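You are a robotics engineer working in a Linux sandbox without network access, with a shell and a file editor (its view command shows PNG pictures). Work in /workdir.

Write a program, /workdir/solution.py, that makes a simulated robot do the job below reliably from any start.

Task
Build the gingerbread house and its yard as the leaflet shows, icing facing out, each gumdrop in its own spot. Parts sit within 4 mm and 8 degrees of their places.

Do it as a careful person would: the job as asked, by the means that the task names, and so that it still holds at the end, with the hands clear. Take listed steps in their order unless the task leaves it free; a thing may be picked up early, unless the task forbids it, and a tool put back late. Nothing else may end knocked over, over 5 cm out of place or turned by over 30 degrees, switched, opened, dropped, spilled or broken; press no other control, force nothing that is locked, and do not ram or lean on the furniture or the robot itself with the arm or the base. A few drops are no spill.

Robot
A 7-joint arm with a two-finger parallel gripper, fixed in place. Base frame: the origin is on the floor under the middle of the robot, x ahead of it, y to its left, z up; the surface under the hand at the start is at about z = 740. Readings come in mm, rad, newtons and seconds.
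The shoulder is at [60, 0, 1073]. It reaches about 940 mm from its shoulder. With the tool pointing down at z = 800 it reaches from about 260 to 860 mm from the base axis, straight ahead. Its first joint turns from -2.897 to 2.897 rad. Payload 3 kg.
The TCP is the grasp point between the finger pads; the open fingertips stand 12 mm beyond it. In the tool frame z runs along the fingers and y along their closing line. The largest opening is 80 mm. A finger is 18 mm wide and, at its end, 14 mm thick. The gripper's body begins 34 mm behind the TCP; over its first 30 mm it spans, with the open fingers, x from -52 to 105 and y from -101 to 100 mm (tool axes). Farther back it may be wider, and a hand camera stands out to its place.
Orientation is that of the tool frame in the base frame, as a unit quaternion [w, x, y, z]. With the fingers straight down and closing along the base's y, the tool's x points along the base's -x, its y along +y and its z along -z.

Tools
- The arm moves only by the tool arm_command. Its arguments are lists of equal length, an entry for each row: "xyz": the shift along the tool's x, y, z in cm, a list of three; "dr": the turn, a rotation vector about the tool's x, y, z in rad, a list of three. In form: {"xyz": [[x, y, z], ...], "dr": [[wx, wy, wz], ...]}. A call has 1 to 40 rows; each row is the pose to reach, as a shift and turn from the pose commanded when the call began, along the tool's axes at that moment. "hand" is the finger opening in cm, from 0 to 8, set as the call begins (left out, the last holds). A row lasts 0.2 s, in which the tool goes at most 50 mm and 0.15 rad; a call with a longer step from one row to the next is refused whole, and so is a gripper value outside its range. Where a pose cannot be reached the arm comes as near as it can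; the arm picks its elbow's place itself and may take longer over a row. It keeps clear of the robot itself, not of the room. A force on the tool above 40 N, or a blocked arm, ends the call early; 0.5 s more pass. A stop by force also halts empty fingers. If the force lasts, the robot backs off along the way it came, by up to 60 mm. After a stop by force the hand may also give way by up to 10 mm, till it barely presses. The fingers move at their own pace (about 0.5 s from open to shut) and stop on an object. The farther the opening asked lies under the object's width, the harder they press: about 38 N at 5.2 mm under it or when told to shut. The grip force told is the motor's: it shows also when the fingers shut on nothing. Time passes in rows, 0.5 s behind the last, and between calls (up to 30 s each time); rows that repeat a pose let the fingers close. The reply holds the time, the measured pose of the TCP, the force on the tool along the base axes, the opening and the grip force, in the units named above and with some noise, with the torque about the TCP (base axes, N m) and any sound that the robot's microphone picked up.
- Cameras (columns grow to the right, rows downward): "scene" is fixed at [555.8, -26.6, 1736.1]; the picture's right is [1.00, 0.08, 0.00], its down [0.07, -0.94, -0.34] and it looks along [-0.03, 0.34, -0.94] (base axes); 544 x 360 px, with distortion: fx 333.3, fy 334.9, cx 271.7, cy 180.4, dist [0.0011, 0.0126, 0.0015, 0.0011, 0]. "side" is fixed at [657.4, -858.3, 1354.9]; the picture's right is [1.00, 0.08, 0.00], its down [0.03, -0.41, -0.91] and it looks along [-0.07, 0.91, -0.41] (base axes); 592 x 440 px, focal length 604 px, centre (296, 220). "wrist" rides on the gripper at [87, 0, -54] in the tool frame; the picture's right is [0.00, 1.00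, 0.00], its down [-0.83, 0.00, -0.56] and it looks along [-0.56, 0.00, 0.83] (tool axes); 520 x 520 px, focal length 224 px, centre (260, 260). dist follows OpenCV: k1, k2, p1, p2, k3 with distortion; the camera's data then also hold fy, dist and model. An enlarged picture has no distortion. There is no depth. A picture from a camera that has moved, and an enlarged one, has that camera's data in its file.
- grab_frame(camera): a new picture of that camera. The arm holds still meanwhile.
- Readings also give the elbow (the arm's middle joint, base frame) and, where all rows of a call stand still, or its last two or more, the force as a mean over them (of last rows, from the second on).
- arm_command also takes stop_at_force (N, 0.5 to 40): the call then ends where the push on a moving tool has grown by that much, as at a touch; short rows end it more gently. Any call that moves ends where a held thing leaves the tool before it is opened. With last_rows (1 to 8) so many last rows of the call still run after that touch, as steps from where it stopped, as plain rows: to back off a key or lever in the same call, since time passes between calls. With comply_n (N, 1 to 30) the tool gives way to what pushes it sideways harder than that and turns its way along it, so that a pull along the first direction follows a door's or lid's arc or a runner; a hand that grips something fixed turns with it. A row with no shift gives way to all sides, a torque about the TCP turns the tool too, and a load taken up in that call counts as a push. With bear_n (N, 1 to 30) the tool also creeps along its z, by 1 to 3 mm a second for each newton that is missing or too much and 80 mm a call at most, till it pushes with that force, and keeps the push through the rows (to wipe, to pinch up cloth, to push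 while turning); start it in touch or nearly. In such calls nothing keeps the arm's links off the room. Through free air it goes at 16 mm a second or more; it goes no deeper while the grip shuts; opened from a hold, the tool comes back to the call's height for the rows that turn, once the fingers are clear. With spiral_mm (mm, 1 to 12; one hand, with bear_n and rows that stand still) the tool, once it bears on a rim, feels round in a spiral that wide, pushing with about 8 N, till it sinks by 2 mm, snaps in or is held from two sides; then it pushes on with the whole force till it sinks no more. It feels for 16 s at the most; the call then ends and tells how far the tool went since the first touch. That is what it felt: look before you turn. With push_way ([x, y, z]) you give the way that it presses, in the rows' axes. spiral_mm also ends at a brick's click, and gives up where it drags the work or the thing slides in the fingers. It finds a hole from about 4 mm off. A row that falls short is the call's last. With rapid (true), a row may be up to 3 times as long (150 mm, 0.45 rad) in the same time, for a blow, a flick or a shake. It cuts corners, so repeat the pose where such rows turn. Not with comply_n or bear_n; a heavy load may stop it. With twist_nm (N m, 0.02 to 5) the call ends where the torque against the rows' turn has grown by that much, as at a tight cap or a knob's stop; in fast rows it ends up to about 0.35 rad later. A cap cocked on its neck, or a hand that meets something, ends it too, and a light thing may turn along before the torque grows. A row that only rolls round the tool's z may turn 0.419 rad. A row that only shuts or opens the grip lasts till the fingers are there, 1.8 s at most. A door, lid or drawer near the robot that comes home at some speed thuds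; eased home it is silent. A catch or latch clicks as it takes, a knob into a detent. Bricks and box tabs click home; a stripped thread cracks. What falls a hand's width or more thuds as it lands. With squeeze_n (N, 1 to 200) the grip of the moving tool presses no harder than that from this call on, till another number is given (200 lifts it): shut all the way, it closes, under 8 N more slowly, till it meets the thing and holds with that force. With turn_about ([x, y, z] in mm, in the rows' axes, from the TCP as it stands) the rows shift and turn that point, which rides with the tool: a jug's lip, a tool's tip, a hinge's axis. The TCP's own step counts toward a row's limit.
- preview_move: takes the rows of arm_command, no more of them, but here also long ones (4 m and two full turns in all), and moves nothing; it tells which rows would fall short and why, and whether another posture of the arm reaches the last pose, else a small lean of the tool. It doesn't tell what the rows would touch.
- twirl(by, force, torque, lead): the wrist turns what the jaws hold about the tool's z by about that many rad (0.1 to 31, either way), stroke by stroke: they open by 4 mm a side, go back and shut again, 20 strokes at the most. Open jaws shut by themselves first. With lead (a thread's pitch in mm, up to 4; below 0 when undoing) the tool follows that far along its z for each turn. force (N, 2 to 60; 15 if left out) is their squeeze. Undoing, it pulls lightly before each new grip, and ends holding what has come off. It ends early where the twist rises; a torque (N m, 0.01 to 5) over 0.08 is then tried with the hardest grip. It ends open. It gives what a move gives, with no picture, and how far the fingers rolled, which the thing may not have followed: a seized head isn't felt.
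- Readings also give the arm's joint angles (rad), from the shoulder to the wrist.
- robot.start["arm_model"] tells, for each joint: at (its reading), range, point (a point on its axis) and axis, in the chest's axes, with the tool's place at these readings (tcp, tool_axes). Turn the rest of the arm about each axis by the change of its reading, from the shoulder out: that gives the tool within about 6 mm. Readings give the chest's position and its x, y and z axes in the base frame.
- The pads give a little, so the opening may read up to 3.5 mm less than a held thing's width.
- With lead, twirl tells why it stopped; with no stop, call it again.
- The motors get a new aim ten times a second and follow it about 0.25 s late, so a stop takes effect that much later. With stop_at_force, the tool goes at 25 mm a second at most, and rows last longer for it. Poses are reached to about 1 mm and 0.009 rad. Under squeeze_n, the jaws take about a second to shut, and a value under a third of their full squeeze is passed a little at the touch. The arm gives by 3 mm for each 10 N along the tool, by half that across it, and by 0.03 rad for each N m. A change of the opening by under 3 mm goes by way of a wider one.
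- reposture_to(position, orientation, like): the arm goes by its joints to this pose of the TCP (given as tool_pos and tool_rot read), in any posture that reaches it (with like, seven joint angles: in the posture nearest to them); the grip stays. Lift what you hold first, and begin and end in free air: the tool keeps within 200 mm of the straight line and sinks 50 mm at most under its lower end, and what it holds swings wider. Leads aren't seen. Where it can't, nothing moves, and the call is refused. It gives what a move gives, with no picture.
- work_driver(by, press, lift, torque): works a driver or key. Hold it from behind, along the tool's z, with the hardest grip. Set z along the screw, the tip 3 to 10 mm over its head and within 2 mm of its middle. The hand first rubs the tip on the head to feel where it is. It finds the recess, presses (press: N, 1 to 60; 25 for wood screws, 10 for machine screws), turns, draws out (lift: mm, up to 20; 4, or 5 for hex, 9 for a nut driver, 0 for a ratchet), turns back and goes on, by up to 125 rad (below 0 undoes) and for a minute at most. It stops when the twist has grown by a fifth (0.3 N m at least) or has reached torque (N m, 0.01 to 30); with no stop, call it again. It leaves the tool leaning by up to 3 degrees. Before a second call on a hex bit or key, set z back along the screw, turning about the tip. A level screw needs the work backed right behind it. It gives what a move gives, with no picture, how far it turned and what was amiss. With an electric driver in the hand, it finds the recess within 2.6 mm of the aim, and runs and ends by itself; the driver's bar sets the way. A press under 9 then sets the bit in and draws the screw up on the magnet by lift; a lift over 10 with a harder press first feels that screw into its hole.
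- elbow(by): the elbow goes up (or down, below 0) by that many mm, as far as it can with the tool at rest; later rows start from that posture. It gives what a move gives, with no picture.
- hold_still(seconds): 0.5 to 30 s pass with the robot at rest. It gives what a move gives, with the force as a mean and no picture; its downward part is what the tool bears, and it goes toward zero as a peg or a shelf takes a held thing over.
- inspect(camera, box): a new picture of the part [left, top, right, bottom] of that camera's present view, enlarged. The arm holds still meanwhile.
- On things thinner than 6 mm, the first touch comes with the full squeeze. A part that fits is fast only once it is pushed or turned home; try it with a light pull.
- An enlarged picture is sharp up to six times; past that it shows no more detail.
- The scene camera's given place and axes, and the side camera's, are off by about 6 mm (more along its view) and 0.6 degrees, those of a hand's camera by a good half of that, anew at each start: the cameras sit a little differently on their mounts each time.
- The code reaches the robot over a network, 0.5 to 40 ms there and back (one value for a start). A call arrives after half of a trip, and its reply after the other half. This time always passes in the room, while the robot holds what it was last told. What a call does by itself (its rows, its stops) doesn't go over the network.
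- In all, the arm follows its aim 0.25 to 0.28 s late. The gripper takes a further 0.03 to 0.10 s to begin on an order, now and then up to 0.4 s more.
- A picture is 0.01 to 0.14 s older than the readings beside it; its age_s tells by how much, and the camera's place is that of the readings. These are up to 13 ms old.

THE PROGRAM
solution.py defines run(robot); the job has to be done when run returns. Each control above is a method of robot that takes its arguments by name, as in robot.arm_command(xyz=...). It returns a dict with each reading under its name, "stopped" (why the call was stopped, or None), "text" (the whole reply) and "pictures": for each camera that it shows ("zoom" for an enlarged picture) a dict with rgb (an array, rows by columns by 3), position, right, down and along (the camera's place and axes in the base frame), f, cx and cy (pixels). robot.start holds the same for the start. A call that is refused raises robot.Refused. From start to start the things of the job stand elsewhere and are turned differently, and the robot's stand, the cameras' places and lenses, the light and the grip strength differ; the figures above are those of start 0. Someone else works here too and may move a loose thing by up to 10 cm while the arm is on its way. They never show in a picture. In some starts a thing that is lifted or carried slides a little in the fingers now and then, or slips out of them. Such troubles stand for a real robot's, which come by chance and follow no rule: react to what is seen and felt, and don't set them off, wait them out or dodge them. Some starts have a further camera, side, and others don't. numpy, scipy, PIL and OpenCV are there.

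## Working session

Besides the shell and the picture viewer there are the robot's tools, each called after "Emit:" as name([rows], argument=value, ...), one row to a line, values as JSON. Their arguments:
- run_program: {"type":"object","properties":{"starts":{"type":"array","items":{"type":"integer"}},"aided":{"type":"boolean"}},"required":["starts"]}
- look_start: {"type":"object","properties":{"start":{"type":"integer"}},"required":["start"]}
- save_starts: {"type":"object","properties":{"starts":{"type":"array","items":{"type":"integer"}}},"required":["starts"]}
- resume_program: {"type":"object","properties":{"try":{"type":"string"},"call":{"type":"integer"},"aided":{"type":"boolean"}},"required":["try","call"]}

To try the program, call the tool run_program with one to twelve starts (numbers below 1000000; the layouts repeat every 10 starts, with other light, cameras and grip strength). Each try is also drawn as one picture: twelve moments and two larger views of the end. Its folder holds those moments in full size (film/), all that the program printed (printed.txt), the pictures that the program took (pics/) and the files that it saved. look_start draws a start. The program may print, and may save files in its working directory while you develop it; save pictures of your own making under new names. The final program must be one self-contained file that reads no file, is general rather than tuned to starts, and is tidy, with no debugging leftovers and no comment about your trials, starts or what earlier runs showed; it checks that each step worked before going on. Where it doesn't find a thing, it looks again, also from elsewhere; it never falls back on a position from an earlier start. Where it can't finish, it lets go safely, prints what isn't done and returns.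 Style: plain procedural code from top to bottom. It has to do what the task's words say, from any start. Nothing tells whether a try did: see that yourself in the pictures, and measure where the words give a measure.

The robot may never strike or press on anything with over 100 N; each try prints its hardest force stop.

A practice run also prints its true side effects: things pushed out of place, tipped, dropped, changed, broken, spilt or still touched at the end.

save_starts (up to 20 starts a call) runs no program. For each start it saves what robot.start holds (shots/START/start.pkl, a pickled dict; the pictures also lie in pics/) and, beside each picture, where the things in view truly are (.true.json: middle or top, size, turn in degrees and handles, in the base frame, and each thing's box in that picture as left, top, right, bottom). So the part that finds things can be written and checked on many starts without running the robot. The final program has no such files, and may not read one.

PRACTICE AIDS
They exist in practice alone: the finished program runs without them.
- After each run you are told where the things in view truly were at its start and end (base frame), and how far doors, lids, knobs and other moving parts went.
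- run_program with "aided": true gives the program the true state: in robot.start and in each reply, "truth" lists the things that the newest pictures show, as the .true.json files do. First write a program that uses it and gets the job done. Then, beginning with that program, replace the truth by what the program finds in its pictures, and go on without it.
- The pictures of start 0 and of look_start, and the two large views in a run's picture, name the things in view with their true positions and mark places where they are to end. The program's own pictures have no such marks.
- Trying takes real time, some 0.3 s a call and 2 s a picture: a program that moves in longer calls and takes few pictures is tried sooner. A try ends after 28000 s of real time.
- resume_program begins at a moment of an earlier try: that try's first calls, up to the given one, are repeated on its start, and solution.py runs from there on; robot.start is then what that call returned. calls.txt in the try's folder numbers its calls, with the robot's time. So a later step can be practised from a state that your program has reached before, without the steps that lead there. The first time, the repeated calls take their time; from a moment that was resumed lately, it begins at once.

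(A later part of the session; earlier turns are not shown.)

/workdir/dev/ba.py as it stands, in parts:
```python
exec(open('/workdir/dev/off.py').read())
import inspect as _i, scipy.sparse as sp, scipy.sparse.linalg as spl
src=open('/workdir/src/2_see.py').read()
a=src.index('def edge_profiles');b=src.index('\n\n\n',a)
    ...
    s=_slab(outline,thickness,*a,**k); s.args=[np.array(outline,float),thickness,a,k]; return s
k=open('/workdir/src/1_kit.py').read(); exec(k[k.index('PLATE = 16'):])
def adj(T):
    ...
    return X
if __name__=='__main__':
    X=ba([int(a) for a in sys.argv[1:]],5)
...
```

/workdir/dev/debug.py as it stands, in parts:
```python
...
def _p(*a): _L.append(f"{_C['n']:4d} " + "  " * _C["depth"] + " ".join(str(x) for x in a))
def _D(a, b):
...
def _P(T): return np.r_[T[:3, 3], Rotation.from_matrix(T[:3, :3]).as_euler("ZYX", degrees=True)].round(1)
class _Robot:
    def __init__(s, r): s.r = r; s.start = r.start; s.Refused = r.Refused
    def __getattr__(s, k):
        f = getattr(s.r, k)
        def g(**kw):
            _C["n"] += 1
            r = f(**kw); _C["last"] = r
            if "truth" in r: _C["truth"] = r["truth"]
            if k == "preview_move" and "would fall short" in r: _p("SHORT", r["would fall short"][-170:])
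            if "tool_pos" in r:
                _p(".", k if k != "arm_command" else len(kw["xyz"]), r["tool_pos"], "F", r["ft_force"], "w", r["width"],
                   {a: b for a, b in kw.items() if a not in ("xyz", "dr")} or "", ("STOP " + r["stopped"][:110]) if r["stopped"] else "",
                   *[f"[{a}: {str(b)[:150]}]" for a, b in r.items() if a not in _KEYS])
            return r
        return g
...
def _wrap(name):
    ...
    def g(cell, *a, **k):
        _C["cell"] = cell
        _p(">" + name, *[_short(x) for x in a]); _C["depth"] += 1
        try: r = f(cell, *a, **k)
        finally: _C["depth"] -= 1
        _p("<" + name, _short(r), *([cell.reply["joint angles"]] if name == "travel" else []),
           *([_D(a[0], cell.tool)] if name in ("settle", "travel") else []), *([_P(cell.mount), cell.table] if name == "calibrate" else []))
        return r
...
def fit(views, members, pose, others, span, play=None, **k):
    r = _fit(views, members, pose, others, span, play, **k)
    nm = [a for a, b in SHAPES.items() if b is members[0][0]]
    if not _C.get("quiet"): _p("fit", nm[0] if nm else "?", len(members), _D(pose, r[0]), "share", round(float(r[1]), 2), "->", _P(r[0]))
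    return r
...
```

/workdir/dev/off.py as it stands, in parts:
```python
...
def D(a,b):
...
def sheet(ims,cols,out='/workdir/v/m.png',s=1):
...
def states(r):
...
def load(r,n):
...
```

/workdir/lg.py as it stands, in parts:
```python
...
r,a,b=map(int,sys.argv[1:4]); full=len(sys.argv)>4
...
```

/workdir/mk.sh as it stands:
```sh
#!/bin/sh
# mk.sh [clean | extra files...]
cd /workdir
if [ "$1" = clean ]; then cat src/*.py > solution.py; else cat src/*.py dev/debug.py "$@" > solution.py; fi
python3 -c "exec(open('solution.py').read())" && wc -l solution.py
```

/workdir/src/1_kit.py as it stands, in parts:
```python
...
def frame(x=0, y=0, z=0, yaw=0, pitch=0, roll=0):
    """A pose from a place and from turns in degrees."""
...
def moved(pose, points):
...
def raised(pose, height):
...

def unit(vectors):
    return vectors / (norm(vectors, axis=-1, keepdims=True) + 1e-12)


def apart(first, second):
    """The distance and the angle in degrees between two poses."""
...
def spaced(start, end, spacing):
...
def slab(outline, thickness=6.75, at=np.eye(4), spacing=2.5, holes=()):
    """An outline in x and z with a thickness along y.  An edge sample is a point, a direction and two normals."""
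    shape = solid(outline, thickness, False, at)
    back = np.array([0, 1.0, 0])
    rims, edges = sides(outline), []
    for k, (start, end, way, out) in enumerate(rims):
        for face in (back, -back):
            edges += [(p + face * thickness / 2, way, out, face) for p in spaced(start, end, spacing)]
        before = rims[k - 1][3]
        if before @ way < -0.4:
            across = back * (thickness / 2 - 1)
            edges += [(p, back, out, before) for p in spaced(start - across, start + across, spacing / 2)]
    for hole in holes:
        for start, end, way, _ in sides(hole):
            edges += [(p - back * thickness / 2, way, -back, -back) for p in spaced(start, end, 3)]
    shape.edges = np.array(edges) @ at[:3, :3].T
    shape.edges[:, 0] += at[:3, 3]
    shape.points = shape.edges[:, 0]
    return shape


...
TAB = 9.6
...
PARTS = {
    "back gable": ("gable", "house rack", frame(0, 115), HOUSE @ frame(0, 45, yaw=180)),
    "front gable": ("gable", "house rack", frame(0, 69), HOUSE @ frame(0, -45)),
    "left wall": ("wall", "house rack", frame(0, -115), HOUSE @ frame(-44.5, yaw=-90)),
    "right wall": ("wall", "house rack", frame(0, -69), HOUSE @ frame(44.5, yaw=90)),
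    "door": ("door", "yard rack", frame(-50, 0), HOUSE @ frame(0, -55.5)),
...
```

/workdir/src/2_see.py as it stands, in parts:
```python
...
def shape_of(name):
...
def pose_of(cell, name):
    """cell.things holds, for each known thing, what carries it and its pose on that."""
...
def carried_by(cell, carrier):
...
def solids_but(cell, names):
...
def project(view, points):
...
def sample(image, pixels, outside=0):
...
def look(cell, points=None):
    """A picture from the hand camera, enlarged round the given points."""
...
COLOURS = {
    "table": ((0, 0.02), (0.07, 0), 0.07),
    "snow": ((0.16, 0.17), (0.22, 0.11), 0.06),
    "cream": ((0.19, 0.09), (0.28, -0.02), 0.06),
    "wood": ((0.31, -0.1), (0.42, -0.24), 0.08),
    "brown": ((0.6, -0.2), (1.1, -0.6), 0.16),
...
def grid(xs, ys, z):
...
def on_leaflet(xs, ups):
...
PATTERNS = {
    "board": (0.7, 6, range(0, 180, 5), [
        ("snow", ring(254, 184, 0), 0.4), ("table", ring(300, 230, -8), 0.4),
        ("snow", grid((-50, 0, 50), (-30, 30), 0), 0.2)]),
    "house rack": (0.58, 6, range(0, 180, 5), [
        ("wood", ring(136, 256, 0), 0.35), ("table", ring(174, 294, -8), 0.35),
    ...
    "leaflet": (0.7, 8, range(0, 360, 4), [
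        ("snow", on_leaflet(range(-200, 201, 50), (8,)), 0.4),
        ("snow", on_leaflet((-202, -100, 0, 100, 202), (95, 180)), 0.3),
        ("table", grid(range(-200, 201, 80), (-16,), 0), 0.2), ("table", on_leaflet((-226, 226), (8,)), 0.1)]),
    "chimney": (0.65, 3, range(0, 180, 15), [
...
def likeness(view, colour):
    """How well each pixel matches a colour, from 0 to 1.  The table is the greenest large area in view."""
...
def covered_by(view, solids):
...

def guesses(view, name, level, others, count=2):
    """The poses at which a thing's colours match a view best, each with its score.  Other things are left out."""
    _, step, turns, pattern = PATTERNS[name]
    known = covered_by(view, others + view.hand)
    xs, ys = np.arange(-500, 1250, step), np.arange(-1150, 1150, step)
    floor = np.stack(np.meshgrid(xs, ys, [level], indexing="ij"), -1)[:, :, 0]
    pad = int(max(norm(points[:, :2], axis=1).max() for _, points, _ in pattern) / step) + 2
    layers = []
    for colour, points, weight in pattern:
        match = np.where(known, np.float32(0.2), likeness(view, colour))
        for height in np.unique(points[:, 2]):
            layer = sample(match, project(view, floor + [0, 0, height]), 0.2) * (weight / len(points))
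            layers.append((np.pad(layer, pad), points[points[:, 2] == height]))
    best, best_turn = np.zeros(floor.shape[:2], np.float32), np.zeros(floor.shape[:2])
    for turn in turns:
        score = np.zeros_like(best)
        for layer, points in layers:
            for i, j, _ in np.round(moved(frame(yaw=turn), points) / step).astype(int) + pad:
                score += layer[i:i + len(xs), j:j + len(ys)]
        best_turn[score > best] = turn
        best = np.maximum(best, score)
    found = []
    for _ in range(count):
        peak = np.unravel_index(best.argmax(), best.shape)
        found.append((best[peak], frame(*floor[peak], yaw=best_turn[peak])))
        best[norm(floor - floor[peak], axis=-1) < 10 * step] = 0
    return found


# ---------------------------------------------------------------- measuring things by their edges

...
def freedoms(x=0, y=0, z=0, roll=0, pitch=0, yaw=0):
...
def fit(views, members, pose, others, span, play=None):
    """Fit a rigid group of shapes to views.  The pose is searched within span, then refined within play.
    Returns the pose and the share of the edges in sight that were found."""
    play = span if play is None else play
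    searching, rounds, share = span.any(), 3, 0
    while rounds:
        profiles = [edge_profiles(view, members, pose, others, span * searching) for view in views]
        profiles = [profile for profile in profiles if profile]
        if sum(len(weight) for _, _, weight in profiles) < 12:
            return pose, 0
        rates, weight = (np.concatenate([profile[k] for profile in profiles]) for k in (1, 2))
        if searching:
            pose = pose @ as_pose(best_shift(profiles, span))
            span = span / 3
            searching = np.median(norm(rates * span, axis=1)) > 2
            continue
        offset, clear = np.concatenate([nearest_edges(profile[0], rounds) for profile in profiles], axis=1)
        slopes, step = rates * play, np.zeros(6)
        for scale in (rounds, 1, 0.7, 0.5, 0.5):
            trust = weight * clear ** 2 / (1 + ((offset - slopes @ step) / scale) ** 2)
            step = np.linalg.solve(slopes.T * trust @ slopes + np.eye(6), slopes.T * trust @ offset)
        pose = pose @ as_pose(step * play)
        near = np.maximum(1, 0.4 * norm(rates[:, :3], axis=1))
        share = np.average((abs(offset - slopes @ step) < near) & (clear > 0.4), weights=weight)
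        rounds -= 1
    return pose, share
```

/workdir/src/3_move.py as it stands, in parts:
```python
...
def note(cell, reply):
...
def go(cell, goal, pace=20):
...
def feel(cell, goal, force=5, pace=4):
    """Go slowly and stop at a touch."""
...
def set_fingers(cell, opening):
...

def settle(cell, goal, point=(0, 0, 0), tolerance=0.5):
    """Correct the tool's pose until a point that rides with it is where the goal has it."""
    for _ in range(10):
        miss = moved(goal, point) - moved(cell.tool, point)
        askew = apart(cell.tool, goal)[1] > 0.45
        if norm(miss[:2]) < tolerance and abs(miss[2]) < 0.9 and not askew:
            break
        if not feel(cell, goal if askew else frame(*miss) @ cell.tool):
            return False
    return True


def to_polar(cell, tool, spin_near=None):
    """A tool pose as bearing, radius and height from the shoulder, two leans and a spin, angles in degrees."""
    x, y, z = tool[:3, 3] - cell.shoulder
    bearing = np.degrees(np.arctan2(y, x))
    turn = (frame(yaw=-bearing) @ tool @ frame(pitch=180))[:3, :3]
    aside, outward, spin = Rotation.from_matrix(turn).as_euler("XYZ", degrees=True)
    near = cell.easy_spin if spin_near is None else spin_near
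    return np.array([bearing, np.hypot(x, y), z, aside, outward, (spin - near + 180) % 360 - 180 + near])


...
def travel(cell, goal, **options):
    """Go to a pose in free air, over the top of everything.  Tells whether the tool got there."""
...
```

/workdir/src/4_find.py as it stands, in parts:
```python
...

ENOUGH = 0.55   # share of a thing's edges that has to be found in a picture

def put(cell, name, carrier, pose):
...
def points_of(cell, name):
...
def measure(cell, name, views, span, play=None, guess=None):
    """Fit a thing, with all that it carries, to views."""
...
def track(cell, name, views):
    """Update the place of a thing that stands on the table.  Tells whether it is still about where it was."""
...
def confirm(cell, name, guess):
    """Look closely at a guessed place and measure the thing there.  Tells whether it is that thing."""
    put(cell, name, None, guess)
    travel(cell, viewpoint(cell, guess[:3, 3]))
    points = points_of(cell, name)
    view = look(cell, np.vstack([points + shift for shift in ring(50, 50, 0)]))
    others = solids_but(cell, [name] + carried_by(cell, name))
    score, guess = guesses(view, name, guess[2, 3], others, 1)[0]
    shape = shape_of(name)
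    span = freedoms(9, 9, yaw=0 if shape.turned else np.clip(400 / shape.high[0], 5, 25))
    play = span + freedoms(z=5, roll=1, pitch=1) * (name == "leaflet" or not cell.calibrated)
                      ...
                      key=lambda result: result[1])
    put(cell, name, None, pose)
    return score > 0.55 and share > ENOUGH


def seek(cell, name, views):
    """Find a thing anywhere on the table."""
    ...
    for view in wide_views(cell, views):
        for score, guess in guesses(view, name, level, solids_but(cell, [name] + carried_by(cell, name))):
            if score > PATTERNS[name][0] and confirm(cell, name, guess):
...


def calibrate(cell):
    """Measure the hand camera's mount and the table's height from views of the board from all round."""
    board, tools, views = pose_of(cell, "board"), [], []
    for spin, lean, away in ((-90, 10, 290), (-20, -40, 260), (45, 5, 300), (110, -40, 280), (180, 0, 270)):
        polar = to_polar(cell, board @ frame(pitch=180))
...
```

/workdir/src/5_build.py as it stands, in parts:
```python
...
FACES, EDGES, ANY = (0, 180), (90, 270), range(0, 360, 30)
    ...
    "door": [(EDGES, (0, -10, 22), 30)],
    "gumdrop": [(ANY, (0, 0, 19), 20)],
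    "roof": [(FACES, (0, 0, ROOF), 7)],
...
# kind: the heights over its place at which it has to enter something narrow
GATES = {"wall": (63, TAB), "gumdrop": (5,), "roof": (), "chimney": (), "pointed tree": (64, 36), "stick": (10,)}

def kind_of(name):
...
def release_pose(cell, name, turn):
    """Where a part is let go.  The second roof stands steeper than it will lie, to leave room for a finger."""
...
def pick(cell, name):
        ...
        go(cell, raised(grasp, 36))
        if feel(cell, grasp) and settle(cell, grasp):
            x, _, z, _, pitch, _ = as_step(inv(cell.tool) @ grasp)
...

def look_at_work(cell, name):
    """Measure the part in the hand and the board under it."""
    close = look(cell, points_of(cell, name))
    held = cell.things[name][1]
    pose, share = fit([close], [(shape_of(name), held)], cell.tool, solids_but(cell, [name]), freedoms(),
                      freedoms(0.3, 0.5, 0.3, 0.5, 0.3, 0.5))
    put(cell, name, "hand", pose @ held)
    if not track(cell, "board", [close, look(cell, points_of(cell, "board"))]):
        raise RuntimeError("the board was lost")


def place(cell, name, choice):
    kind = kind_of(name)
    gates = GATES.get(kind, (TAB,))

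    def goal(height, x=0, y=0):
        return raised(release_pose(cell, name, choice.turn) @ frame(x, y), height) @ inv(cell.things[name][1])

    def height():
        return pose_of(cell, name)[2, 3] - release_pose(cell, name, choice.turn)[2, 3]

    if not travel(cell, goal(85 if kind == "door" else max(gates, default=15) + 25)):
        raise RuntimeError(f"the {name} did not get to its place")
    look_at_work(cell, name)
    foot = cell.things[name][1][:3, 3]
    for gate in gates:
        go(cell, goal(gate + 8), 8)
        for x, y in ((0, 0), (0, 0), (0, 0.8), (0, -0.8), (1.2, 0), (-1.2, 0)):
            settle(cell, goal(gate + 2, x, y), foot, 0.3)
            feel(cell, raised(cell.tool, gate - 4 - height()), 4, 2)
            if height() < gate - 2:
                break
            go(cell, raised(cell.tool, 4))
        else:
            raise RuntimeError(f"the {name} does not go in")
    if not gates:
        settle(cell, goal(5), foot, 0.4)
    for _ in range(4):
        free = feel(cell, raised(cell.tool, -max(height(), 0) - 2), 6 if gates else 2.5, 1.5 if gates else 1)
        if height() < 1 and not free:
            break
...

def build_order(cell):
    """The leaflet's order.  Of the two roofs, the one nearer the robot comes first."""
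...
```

View /workdir/v/m.png

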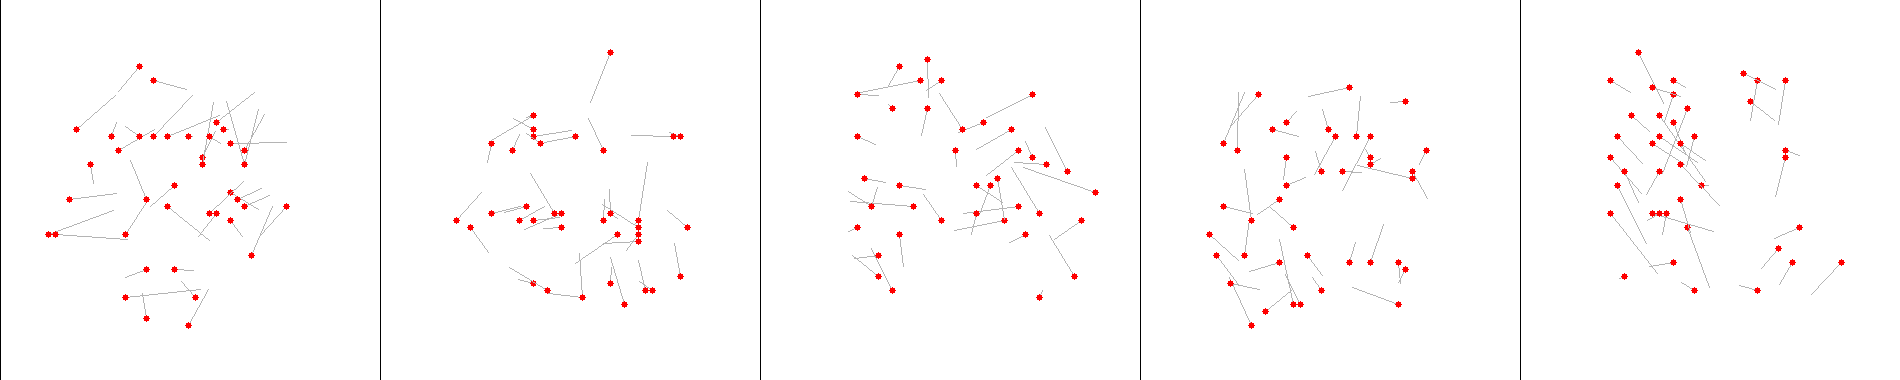

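```bash
cd /workdir && cat >> dev/off.py <<'E'
TN={'gable':'gable','wall':'side','door':'door','roof':'roof','chimney':'candy','forked tree':'forked','pointed tree':'pointed','stick':'pepper','fence':'fence','gumdrop':'red','board':'snow'}
def vs_truth(c,nm):
    sh=shape_of(nm);T=pose_of(c,nm);mid=(sh.points.min(0)+sh.points.max(0))/2;k=PARTS[nm][0] if nm in PARTS else nm
    L=[t for t in c.truth or [] if t['name'].startswith(TN.get(k,'zz'))]
    if not L: return None
    t=min(L,key=lambda t:norm(t['centre']-moved(T,mid))); return (moved(inv(T),t['centre'])-mid).round(1),t['yaw'],t['tilt']
E
python3 - <<'E'
exec(open('dev/off.py').read())
for n,s in states(11).items():
    h=[k for k,v in s['things'].items() if v[0]=='hand']
    if h and n-1 not in states(11) and 'gum' not in h[0]: c,v=load(11,n); print(n,h,vs_truth(c,h[0]),vs_truth(c,'board'))
c,v=load(11,464); print(c.things['pointed tree'][1][:3,3],pose_of(c,'forked tree')[:3,3],pose_of(c,'pointed tree')[:3,3],c.tool[:3,3])
L=pickle.load(open('runs/007_start3/log.pkl','rb'))
sheet([r['pictures']['zoom']['rgb'][60:400,150:450] for n,r in L if n in('side pointed tree cookie','side forked tree cookie','side side wall cookie')],3,s=2)
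E
python3 lg.py 11 455 540 all | cut -c1-100 | awk '$1<479 || /s4/ || /settle/'
```

```text
59 ['back gable'] (array([0. , 0.3, 0.4]), 135.0, 0) (array([ 0. , -0.1, -0.2]), -45.0, 0)
95 ['front gable'] (array([-0.1, -0.2, -0.4]), -45.0, 0) (array([ 0.5, -0.4, -0.2]), -45.0, 0)
127 ['left wall'] (array([ 0.4, -0. ,  0.7]), -135.0, 0) (array([-0.1,  0.1, -0.2]), -45.0, 0)
187 ['right wall'] (array([ 0.5, -0.1, -0.5]), 44.0, 0) (array([ 0.4,  0.1, -0.2]), -45.0, 0)
229 ['door'] (array([ 0. , -0.3,  0.3]), -45.0, 0) (array([ 0.1, -0.3, -0.2]), -45.0, 0)
374 ['left roof'] (array([ 1. , -0.1,  0.3]), -136.0, 45) (array([ 0.2, -0. , -0.2]), -46.0, 0)
394 ['right roof'] (array([-0.1,  0.2, -4.2]), 44.0, 32) (array([ 0.8,  1. , -0.2]), -46.0, 0)
415 ['chimney'] (array([-0.1, -1. , -0.2]), 134.0, 0) (array([ 0.4, -0.2, -0.2]), -46.0, 0)
433 ['forked tree'] (array([ 0.2,  0.3, -0.2]), 134.0, 0) (array([ 0.4, -0. , -0.2]), -46.0, 0)
463 ['pointed tree'] (array([ 2.7,  0.2, -1.4]), 43.0, 3) (array([ 0.6, -0. , -0.2]), -46.0, 0)
[51.21  0.11 62.45] [588.18 196.67 756.68] [587.5  197.15 844.84] [587.3 197.3 925.6]
455 . 19 [880.2 189.5 886.1] F [0.5 0.2 -0.2] w 20.5 {h2.1}
455 <travel True [0.724 1.333 -0.89 0.848 0.211 0.937 1.278] [0.28 0.12 -0.06 0.06 -0.1 0. ]
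456 fit yard rack 6 [-0.13 0.49 -0.09] share 0.82 -> [805.7 185.9 756.2 -50.4 0. 0. ]
457 . 3 [880.6 188.3 862.5] F [0.0 0.1 -0.5] w 20.5
458 . 11 [880.2 190.3 826.0] F [-0.5 0.6 0.5] w 20.5 {s5}
459 . 2 [880.4 189.2 826.3] F [1.1 0.3 0.1] w 20.5 {s5}
459 <settle True [-0.15 -0.34 0.03 -0.28 0.33 0.09] n=0
460 . 3 [880.8 189.6 826.6] F [0.9 0.5 0.2] w 6.3 {h0.0} 
461 . 9 [881.4 189.4 886.7] F [0.3 -0.1 0.6] w 6.4
461 >place pointed tree 
462 . 29 [587.3 197.3 925.6] F [0.0 0.4 0.1] w 6.4
462 <travel True [0.696 0.201 -0.265 2.316 1.731 0.239 -1.955] [0.49 0.64 -0.21 0.17 0.16 0.29]
463 fit pointed tree 1 [0.31 0.34 0.63 -0.13 -0.3 -0.42] share 0.75 -> [587.2 197.7 924.9 -136.1 39.
464 fit board 14 [-0.01 0.05 0.1 ] share 0.58 -> [527.6 260.5 756.2 -46.4 -0.3 -0.1]
465 . 4 [589.1 197.9 909.4] F [0.7 0.5 -1.3] w 6.4
466 . 3 [587.5 196.6 903.3] F [0.0 0.0 -0.6] w 6.4 {s5}
467 . 2 [588.2 197.8 903.5] F [-0.3 -0.6 -0.1] w 6.4 {s5}
468 . 2 [588.5 196.6 903.3] F [0.1 -0.7 -0.3] w 6.4 {s5}
469 . 2 [587.5 196.7 903.4] F [-0.8 -0.2 -0.7] w 6.4 {s5}
470 . 2 [588.5 197.8 903.2] F [-0.2 -0.2 -0.7] w 6.4 {s5}
471 . 2 [587.6 196.8 903.4] F [0.6 -0.2 0.6] w 6.4 {s5}
472 . 2 [588.5 196.8 904.2] F [0.1 -0.1 -1.1] w 6.4 {s5}
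473 . 2 [587.5 197.5 903.0] F [0.0 -1.0 -0.3] w 6.4 {s5}
474 . 2 [588.7 196.5 903.2] F [-0.5 0.3 -0.1] w 6.4 {s5}
475 . 2 [588.4 196.4 904.1] F [0.4 0.6 -0.4] w 6.4 {s5}
475 <settle True [-0.12 -0.45 -0.75 0.1 -0.14 -0.05] n=0
476 . 5 [588.4 196.8 897.6] F [0.5 -0.3 -0.7] w 6.4 {s4}
477 . 4 [588.2 197.8 881.1] F [-0.2 0.4 0.1] w 6.4
478 . 3 [588.3 196.5 875.5] F [-0.7 1.2 -0.3] w 6.4 {s5}
487 <settle True [-0.99 0.71 -0.3 0.28 -0.21 -0. ] n=0
488 . 5 [588.3 197.6 873.8] F [0.7 0.1 1.1] w 6.4 {s4} STOP  3: the force on the tool changed by as 
499 <settle True [1.26 -0.05 -0.2 0.29 -0.18 0.04] n=0
500 . 4 [587.8 196.6 873.7] F [0.2 -0.7 0.4] w 6.4 {s4} STOP  3: the force on the tool changed by as
511 <settle True [0.71 0.37 -0.14 0.24 -0.2 -0.1 ] n=0
512 . 4 [587.4 197.1 873.8] F [0.4 0.0 0.2] w 6.4 {s4} STOP  3: the force on the tool changed by as 
514 <settle True [0.25 0.14 -0.4 0.29 -0.18 0.04] n=0
515 . 5 [588.6 196.2 873.7] F [-1.1 0.6 0.4] w 6.4 {s4} STOP  4: the force on the tool changed by as
526 <settle True [-0.03 1.15 0.07 0.29 -0.18 0.04] n=0
527 . 4 [588.6 198.3 873.7] F [1.6 0.0 0.2] w 6.4 {s4} STOP  4: the force on the tool changed by as 
538 <settle True [0.64 0.94 0.44 0.29 -0.18 0.04] n=0
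539 . 4 [586.8 195.7 873.7] F [-1.0 0.1 0.0] w 6.4 {s4} STOP  3: the force on the tool changed by as
```

View /workdir/v/m.png

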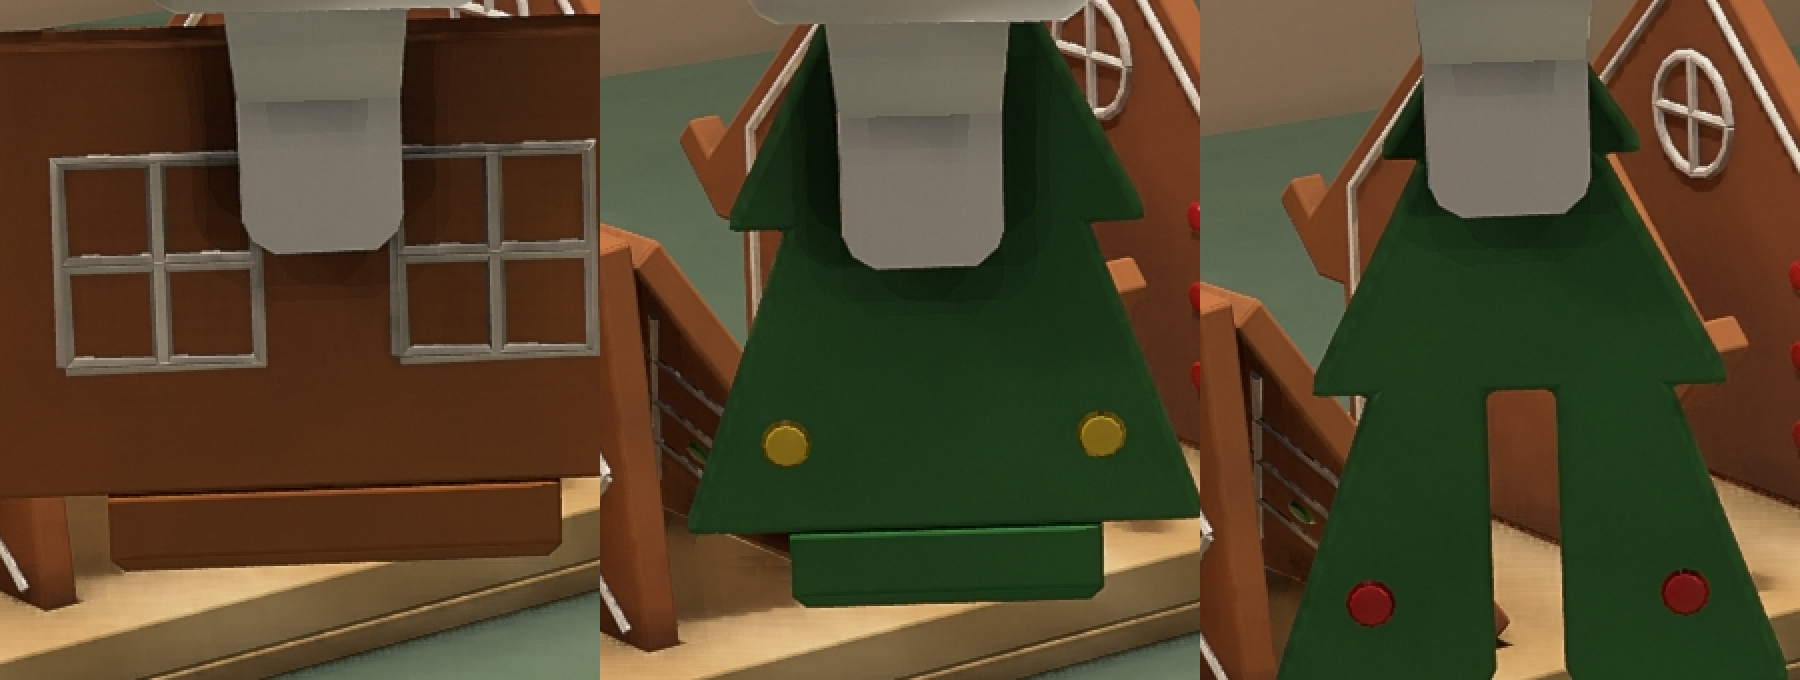

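```bash
cd /workdir && python3 - <<'E'
s=open('src/2_see.py').read()
s=s.replace('''        near = np.maximum(1, 0.4 * norm(rates[:, :3], axis=1))
        share = np.average((abs(offset - slopes @ step) < near) & (clear > 0.4), weights=weight)
''','''        near = np.maximum(1.2, 0.4 * norm(rates[:, :3], axis=1))
        share = np.average(np.clip(5 * clear - 1.5, 0, 1) * np.exp(-((offset - slopes @ step) / near) ** 2), weights=weight)
''')
open('src/2_see.py','w').write(s)
s=open('src/1_kit.py').read()
s=s.replace("spaced(start - across, start + across, spacing / 2)","spaced(start - across, start + across, spacing / 3)")
open('src/1_kit.py','w').write(s)
E
cat > dev/ih.py <<'E'
exec(open('/workdir/dev/off.py').read())
def inhand(c,v,name):
    held=c.things[name][1]; others=solids_but(c,[name]); res=[]
    for x,z,p in itertools.product((0,-4,4),repeat=3):
        pose,share=fit([v],[(shape_of(name),held)],c.tool@frame(x,0,z,pitch=p),others,freedoms(2.5,0,2.5,pitch=2.5),freedoms(2,.3,2,.3,2,.3))
        d=D(c.tool,pose); res.append((share-.003*norm(d),share,d,pose))
    res.sort(key=lambda r:-r[0]); return res
if __name__=='__main__':
  for r in sys.argv[1:]:
    r=int(r)
    for n,s in states(r).items():
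        h=[k for k,v in s['things'].items() if v[0]=='hand']
        if h and n-1 not in states(r) and 'gum' not in h[0]:
            c,v=load(r,n); t=time.time(); res=inhand(c,v,h[0]); a=vs_truth(c,h[0]); put(c,h[0],'hand',res[0][3]@c.things[h[0]][1])
            alt=[x for x in res if norm(x[2]-res[0][2])>1.2][:1]
            print(n,h[0],res[0][2].round(1),round(res[0][1],2),'truth before',a[0],a[2],'after',vs_truth(c,h[0])[0],'alt',[(x[2][::2].round(1),round(float(x[1]),2)) for x in alt],round(time.time()-t,1))
E
python3 dev/ih.py 11
```

```text
59 back gable [ 0.6  0.   0.4 -0.5 -0.1 -0.2] 0.93 truth before [0.  0.3 0.4] 0 after [-0.5  0.7  0.8] alt [(array([-0.2,  0.9,  1.4]), 0.92)] 0.5
95 front gable [ 2.   0.  -0.7 -0.5 -2.4 -0.1] 0.95 truth before [-0.1 -0.2 -0.4] 0 after [-0.3  0.2 -1.1] alt [(array([0.4, 0.5, 0.1]), 0.94)] 0.4
127 left wall [-0.  -0.1 -0.4 -0.2  1.   0.2] 0.87 truth before [ 0.4 -0.   0.7] 0 after [ 0.  -0.1  0.3] alt [(array([ 0.7, -0.7, -0.2]), 0.84)] 0.5
187 right wall [ 0.1 -0.1  0.4 -0.1  0.2  0.1] 0.93 truth before [ 0.5 -0.1 -0.5] 0 after [ 0.8 -0.  -0.1] alt [] 0.4
229 door [-0.1 -0.2  0.1 -0.1 -0.4  0.1] 0.77 truth before [ 0.  -0.3  0.3] 0 after [-0.1 -0.4  0.3] alt [(array([ 0.6,  0.7, -4.3]), 0.78)] 0.3
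374 left roof [ 0.8 -0.1 -0.2 -0.4  0.2  0.2] 0.86 truth before [ 1.  -0.1  0.3] 45 after [0.1 0.1 0.1] alt [] 0.5
394 right roof [ 0.4 -0.1  4.1 -0.1  0.3  0.2] 0.86 truth before [-0.1  0.2 -4.2] 32 after [ 0.6  0.3 -0. ] alt [(array([0.8, 3. , 0.2]), 0.83)] 0.5
415 chimney [-1.  -0.1  1.1 -0.  -0.6 -0.4] 0.95 truth before [-0.1 -1.  -0.2] 0 after [0.  0.1 0.8] alt [(array([-0.7, -6.6, -0.2]), 0.44)] 0.6
433 forked tree [ 1.  -0.1 -0.1 -0.3 -0.1  0.2] 0.77 truth before [ 0.2  0.3 -0.2] 0 after [-0.6  0.3 -0.8] alt [(array([ 2.4, -0.8, -0.9]), 0.78)] 0.4
463 pointed tree [-0.5 -0.1  2.1 -0.4 -1.9 -0.1] 0.85 truth before [ 2.7  0.2 -1.4] 3 after [-0.2  0.2 -0.1] alt [(array([-1.9,  2.9,  0.3]), 0.81)] 0.4
```

```bash
cd /workdir && rm -f v/m.png; python3 - <<'E'
exec(open('dev/off.py').read())
ims=[]
for n in (37,20,49):
    c,v=load(11,n); ims+=[v.raw]+[np.repeat((255*likeness(v,k)).astype(np.uint8)[...,None],3,2) for k in ('table','snow','wood' if n!=49 else 'cream')]
sheet(ims,4,s=.7)
E
```

```text
(no output)
```

View /workdir/v/m.png

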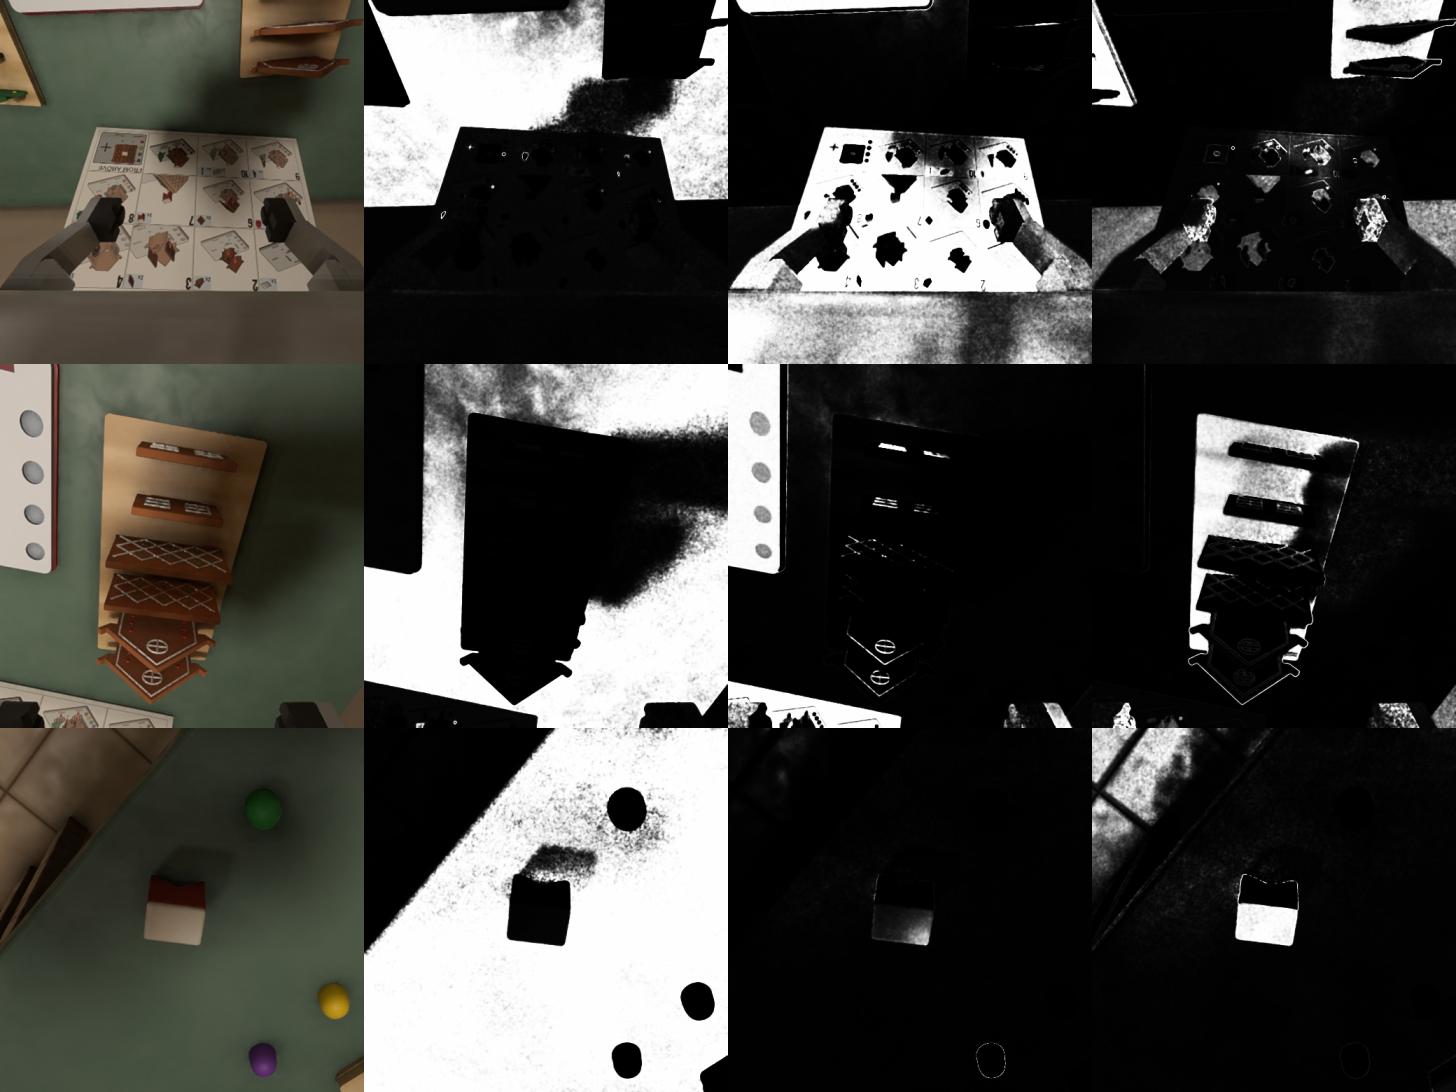

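```bash
cd /workdir && python3 - <<'E'
exec(open('dev/off.py').read())
def tint(view):
    logs = np.log(view.rgb + 4); t = logs[..., ::2] - logs[..., 1:2]
    lit = cv2.blur(t, (5, 5))[view.rgb[..., 1] >= np.percentile(view.rgb[..., 1], 25)]
    g = -lit @ [0.62, 0.38]; return cv2.blur(t,(7,7))-np.median(lit[g >= np.percentile(g, 80)], axis=0)
for n,P in ((37,[('table shadow',280,100),('paper shadow',180,132),('wall',20,240),('palm',180,320)]),(20,[('table shadow',300,190),('table shadow',340,100),('table light',60,30),('wood shadow',250,100),('wood',120,70)]),(49,[('tablesh',200,130),('cream',175,195),('brick',180,165)])):
    c,v=load(11,n);t=tint(v)
    for k,x,y in P: print(k,t[int(y/.7),int(x/.7)],v.rgb[int(y/.7),int(x/.7)])
E
```

```text
table shadow [ 0.13 -0.19] [26.   26.   15.91]
paper shadow [ 0.18 -0.03] [44.4  39.46 31.68]
wall [ 0.31 -0.02] [104.65  86.09  66.51]
palm [0.25 0.09] [79.18 69.78 59.93]
table shadow [ 0.13 -0.18] [27.33 27.61 16.71]
table shadow [ 0.13 -0.17] [26.52 26.53 16.42]
table light [0.39 0.07] [75.87 72.75 63.26]
wood shadow [ 0.54 -0.45] [58.61 36.63 16.77]
wood [ 0.34 -0.07] [182.79 146.48 107.43]
tablesh [ 0.12 -0.11] [27.51 27.65 18.6 ]
cream [0.27 0.02] [121.14 105.45  85.8 ]
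brick [ 1.32 -0.17] [36.77  7.78  4.67]
```

```bash
cd /workdir && python3 - <<'E'
s=open('src/2_see.py').read()
s=s.replace('"table": ((0, 0.02), (0.07, 0), 0.07)','"table": ((0.02, 0.02), (0.13, -0.18), 0.09)').replace('"wood": ((0.31, -0.1), (0.42, -0.24), 0.08)','"wood": ((0.31, -0.08), (0.5, -0.38), 0.08)')
s=s.replace('''("table", grid(range(-200, 201, 80), (-16,), 0), 0.2), ("table", on_leaflet((-226, 226), (8,)), 0.1)]),''','''("table", grid(range(-200, 201, 80), (-16,), 0), 0.35), ("table", on_leaflet((-226, 226), (8,)), 0.15)]),''')
s=s.replace('(8,)), 0.4),\n        ("snow", on_leaflet((-202, -100, 0, 100, 202), (95, 180)), 0.3)','(8,)), 0.35),\n        ("snow", on_leaflet((-202, -100, 0, 100, 202), (95, 180)), 0.15)')
a=s.index('def guesses');b=s.index('# ---------------------------------------------------------------- measuring')
s=s[:a]+'''def guesses(view, name, middle, reach, others):
    """The poses round a point at which a thing's colours match a view best, each with its score."""
    _, step, turns, pattern = PATTERNS[name]
    known = covered_by(view, others + view.hand)
    size = 2 * reach // step + 1
    pad = int(max(norm(points[:, :2], axis=1).max() for _, points, _ in pattern) / step) + 2
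    ticks = (np.arange(size + 2 * pad) - pad) * step - reach
    floor = np.stack(np.meshgrid(ticks, ticks, [0], indexing="ij"), -1)[:, :, 0] + middle
    layers = []
    for colour, points, weight in pattern:
        match = np.where(known, np.float32(0.2), likeness(view, colour))
        for height in np.unique(points[:, 2]):
            layer = sample(match, project(view, floor + [0, 0, height]), 0.2) * (weight / len(points))
            layers.append((layer, points[points[:, 2] == height]))
    best, best_turn = np.zeros((size, size), np.float32), np.zeros((size, size))
    for turn in turns:
        score = np.zeros_like(best)
        for layer, points in layers:
            for i, j, _ in np.round(moved(frame(yaw=turn), points) / step).astype(int) + pad:
                score += layer[i:i + size, j:j + size]
        best_turn[score > best] = turn
        best = np.maximum(best, score)
    floor = floor[pad:-pad, pad:-pad]
    for _ in range(2):
        peak = np.unravel_index(best.argmax(), best.shape)
        yield best[peak], frame(*floor[peak], yaw=best_turn[peak])
        best[norm(floor - floor[peak], axis=-1) < 12 * step] = 0


'''+s[b:]
open('src/2_see.py','w').write(s)

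s=open('src/4_find.py').read()
s=s.replace("score, guess = guesses(view, name, guess[2, 3], others, 1)[0]","score, guess = next(guesses(view, name, guess[:3, 3], 12 * PATTERNS[name][1], others))")
s=s.replace("guesses(view, name, level, solids_but","guesses(view, name, (0, 0, level), 1100, solids_but")
s=s.replace("return score > 0.55 and share > ENOUGH","return score > PATTERNS[name][0] - 0.15 and share > ENOUGH")
s=s.replace("ENOUGH = 0.55","ENOUGH = 0.5 ")
s=s.replace('''    board, tools, views = pose_of(cell, "board"), [], []
''','''    board, tools, views = upright(pose_of(cell, "board")), [], []
''')
open('src/4_find.py','w').write(s)

s=open('src/1_kit.py').read()
s=s.replace('''def unit(vectors)''','''def upright(pose):
    return frame(*pose[:3, 3], yaw=np.degrees(np.arctan2(pose[1, 0], pose[0, 0])))


def unit(vectors)''')
open('src/1_kit.py','w').write(s)

s=open('src/3_move.py').read()
a=s.index('def settle');b=s.index('def to_polar')
s=s[:a]+'''def settle(cell, goal, rider, tolerance):
    """Correct the tool's pose until a frame that rides with it is where the goal has it, above all along its y."""
    for attempt in range(8):
        miss = moved(goal, rider[:3, 3]) - moved(cell.tool, rider[:3, 3])
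        along, across, _ = (miss * [1, 1, 0]) @ (goal @ rider)[:3, :3]
        askew = apart(cell.tool, goal)[1] > 0.55
        if np.hypot(0.6 * along, across) < tolerance + 0.04 * attempt and abs(miss[2]) < 1 and not askew:
            break
        if not feel(cell, goal if askew else frame(*miss * np.where(abs(miss) > 1.5, 1, 0.7)) @ cell.tool):
            return False
    return True


'''+s[b:]
open('src/3_move.py','w').write(s)

s=open('src/5_build.py').read()
s=s.replace('"gumdrop": [(ANY, (0, 0, 19), 20)]','"gumdrop": [(ANY, (0, 0, 19), 18.5)]')
s=s.replace('"wall": (63, TAB), ','')
s=s.replace("settle(cell, grasp):","settle(cell, grasp, np.eye(4), 0.7):")
a=s.index('def look_at_work');b=s.index('def build_order')
s=s[:a]+'''def look_at_work(cell, name):
    """Measure the part in the hand, which may have slid between the pads, and the board under it."""
    close = look(cell, points_of(cell, name))
    members, others = [(shape_of(name), cell.things[name][1])], solids_but(cell, [name])
    best, share = fit([close], members, cell.tool, others, freedoms(), freedoms(0.2, 0.3, 0.2, 0.2, 0.1, 0.3))
    bar = share + 0.04
    for x, z, pitch in itertools.product((0, -4, 4), (0, -4, 4, 8), (0, -4, 4)):
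        pose, share = fit([close], members, cell.tool @ frame(x, 0, z, pitch=pitch), others,
                          freedoms(2.5, 0, 2.5, pitch=2.5), freedoms(1, 0.3, 1, 0.2, 1, 0.3))
        merit = share - 0.01 * norm(apart(cell.tool, pose))
        if merit > bar:
            best, bar = pose, merit
    put(cell, name, "hand", best @ members[0][1])
    if not track(cell, "board", [close, look(cell, points_of(cell, "board"))]):
        raise RuntimeError("the board was lost")


def place(cell, name, choice):
    kind = kind_of(name)
    gates = GATES.get(kind, (TAB,))

    def goal(height, x=0, y=0, yaw=0):
        return raised(release_pose(cell, name, choice.turn + yaw) @ frame(x, y), height) @ inv(cell.things[name][1])

    def height():
        return pose_of(cell, name)[2, 3] - release_pose(cell, name, choice.turn)[2, 3]

    askew = 18 if kind == "wall" else 0
    if not travel(cell, goal(90 if kind in ("door", "wall") else max(gates, default=15) + 25, yaw=askew)):
        raise RuntimeError(f"the {name} did not get to its place")
    look_at_work(cell, name)
    if askew:
        settle(cell, goal(78, yaw=askew), cell.things[name][1], 0.4)
        feel(cell, goal(40, yaw=askew))
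        feel(cell, goal(40), 10)
    for gate in gates:
        feel(cell, goal(gate + 6))
        for x, y in ((0, 0), (0, 0), (0, 0.8), (0, -0.8), (1.2, 0), (-1.2, 0)):
            settle(cell, goal(gate + 2, x, y), cell.things[name][1], 0.28)
            feel(cell, raised(cell.tool, gate - 4 - height()), 4, 2)
            if height() < gate - 2:
                break
            go(cell, raised(cell.tool, 4))
        else:
            raise RuntimeError(f"the {name} does not go in")
    if not gates:
        settle(cell, goal(5), cell.things[name][1], 0.4)
    for _ in range(4):
        free = feel(cell, raised(cell.tool, -max(height(), 0) - 2.5), 6 if gates else 2.5, 1.5 if gates else 1)
        if height() < 1 and (not free or cell.reply["ft_force"][2] > 2):
            break
    set_fingers(cell, choice.openings[1])
    cell.things[name] = "board", PARTS[name][3]
    if kind == "roof":
        go(cell, cell.tool @ frame(z=-30), 3)
    go(cell, raised(cell.tool, 50), 10)
    views = [look(cell, points_of(cell, "board"))]
    track(cell, "board", views)
    measure(cell, name, views, freedoms(3, 3, 3), freedoms(2, 2, 2, 3, 3, 3))


'''+s[b:]
open('src/5_build.py','w').write(s)

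s=open('dev/debug.py').read()
s=s.replace('''                   *[f"[{a}''','''                   _held(r), *[f"[{a}''')
s=s.replace('class _Robot:','''_TN={'gable':'gable','wall':'side','door':'door','roof':'roof','chimney':'candy','forked tree':'forked','pointed tree':'pointed','stick':'pepper','fence':'fence'}
def _held(r):
    c = _C.get("cell")
    h = c and carried_by(c, "hand")
    if not h or "truth" not in r: return ""
    c2 = SimpleNamespace(things=c.things); note(c2, r); T = pose_of(c2, h[0]); sh = shape_of(h[0]); mid = (sh.points.min(0) + sh.points.max(0)) / 2
    L = [t for t in r["truth"] if t["name"].startswith(_TN.get(PARTS[h[0]][0], h[0]))]
    if not L: return ""
    t = min(L, key=lambda t: norm(t["centre"] - moved(T, mid)))
    return f"T{(moved(inv(T), t['centre']) - mid).round(1)} {t['tilt']}"
class _Robot:''')
s=s.replace('''        try: r = f(cell, *a, **k)
        finally: _C["depth"] -= 1
''','''        if name == "look_at_work": before = cell.things[a[0]][1]; _C["quiet"] = 1
        try: r = f(cell, *a, **k)
        finally: _C["depth"] -= 1; _C["quiet"] = 0
        if name == "look_at_work": _p("INHAND", _D(np.eye(4), cell.things[a[0]][1] @ inv(before)), "best share", round(float(_C.get("best", 0)), 2)); _C["best"] = 0
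''')
s=s.replace('''    if not _C.get("quiet"): _p("fit"''','''    if _C.get("quiet"): _C["quiet"] += 1
    if _C.get("quiet") and nm != ["board"]: _C["best"] = max(_C.get("best", 0), r[1])
    if _C.get("quiet", 0) < 3 or nm == ["board"]: _p("fit"''')
open('dev/debug.py','w').write(s)
E
./mk.sh
```

```text
1060 solution.py
```

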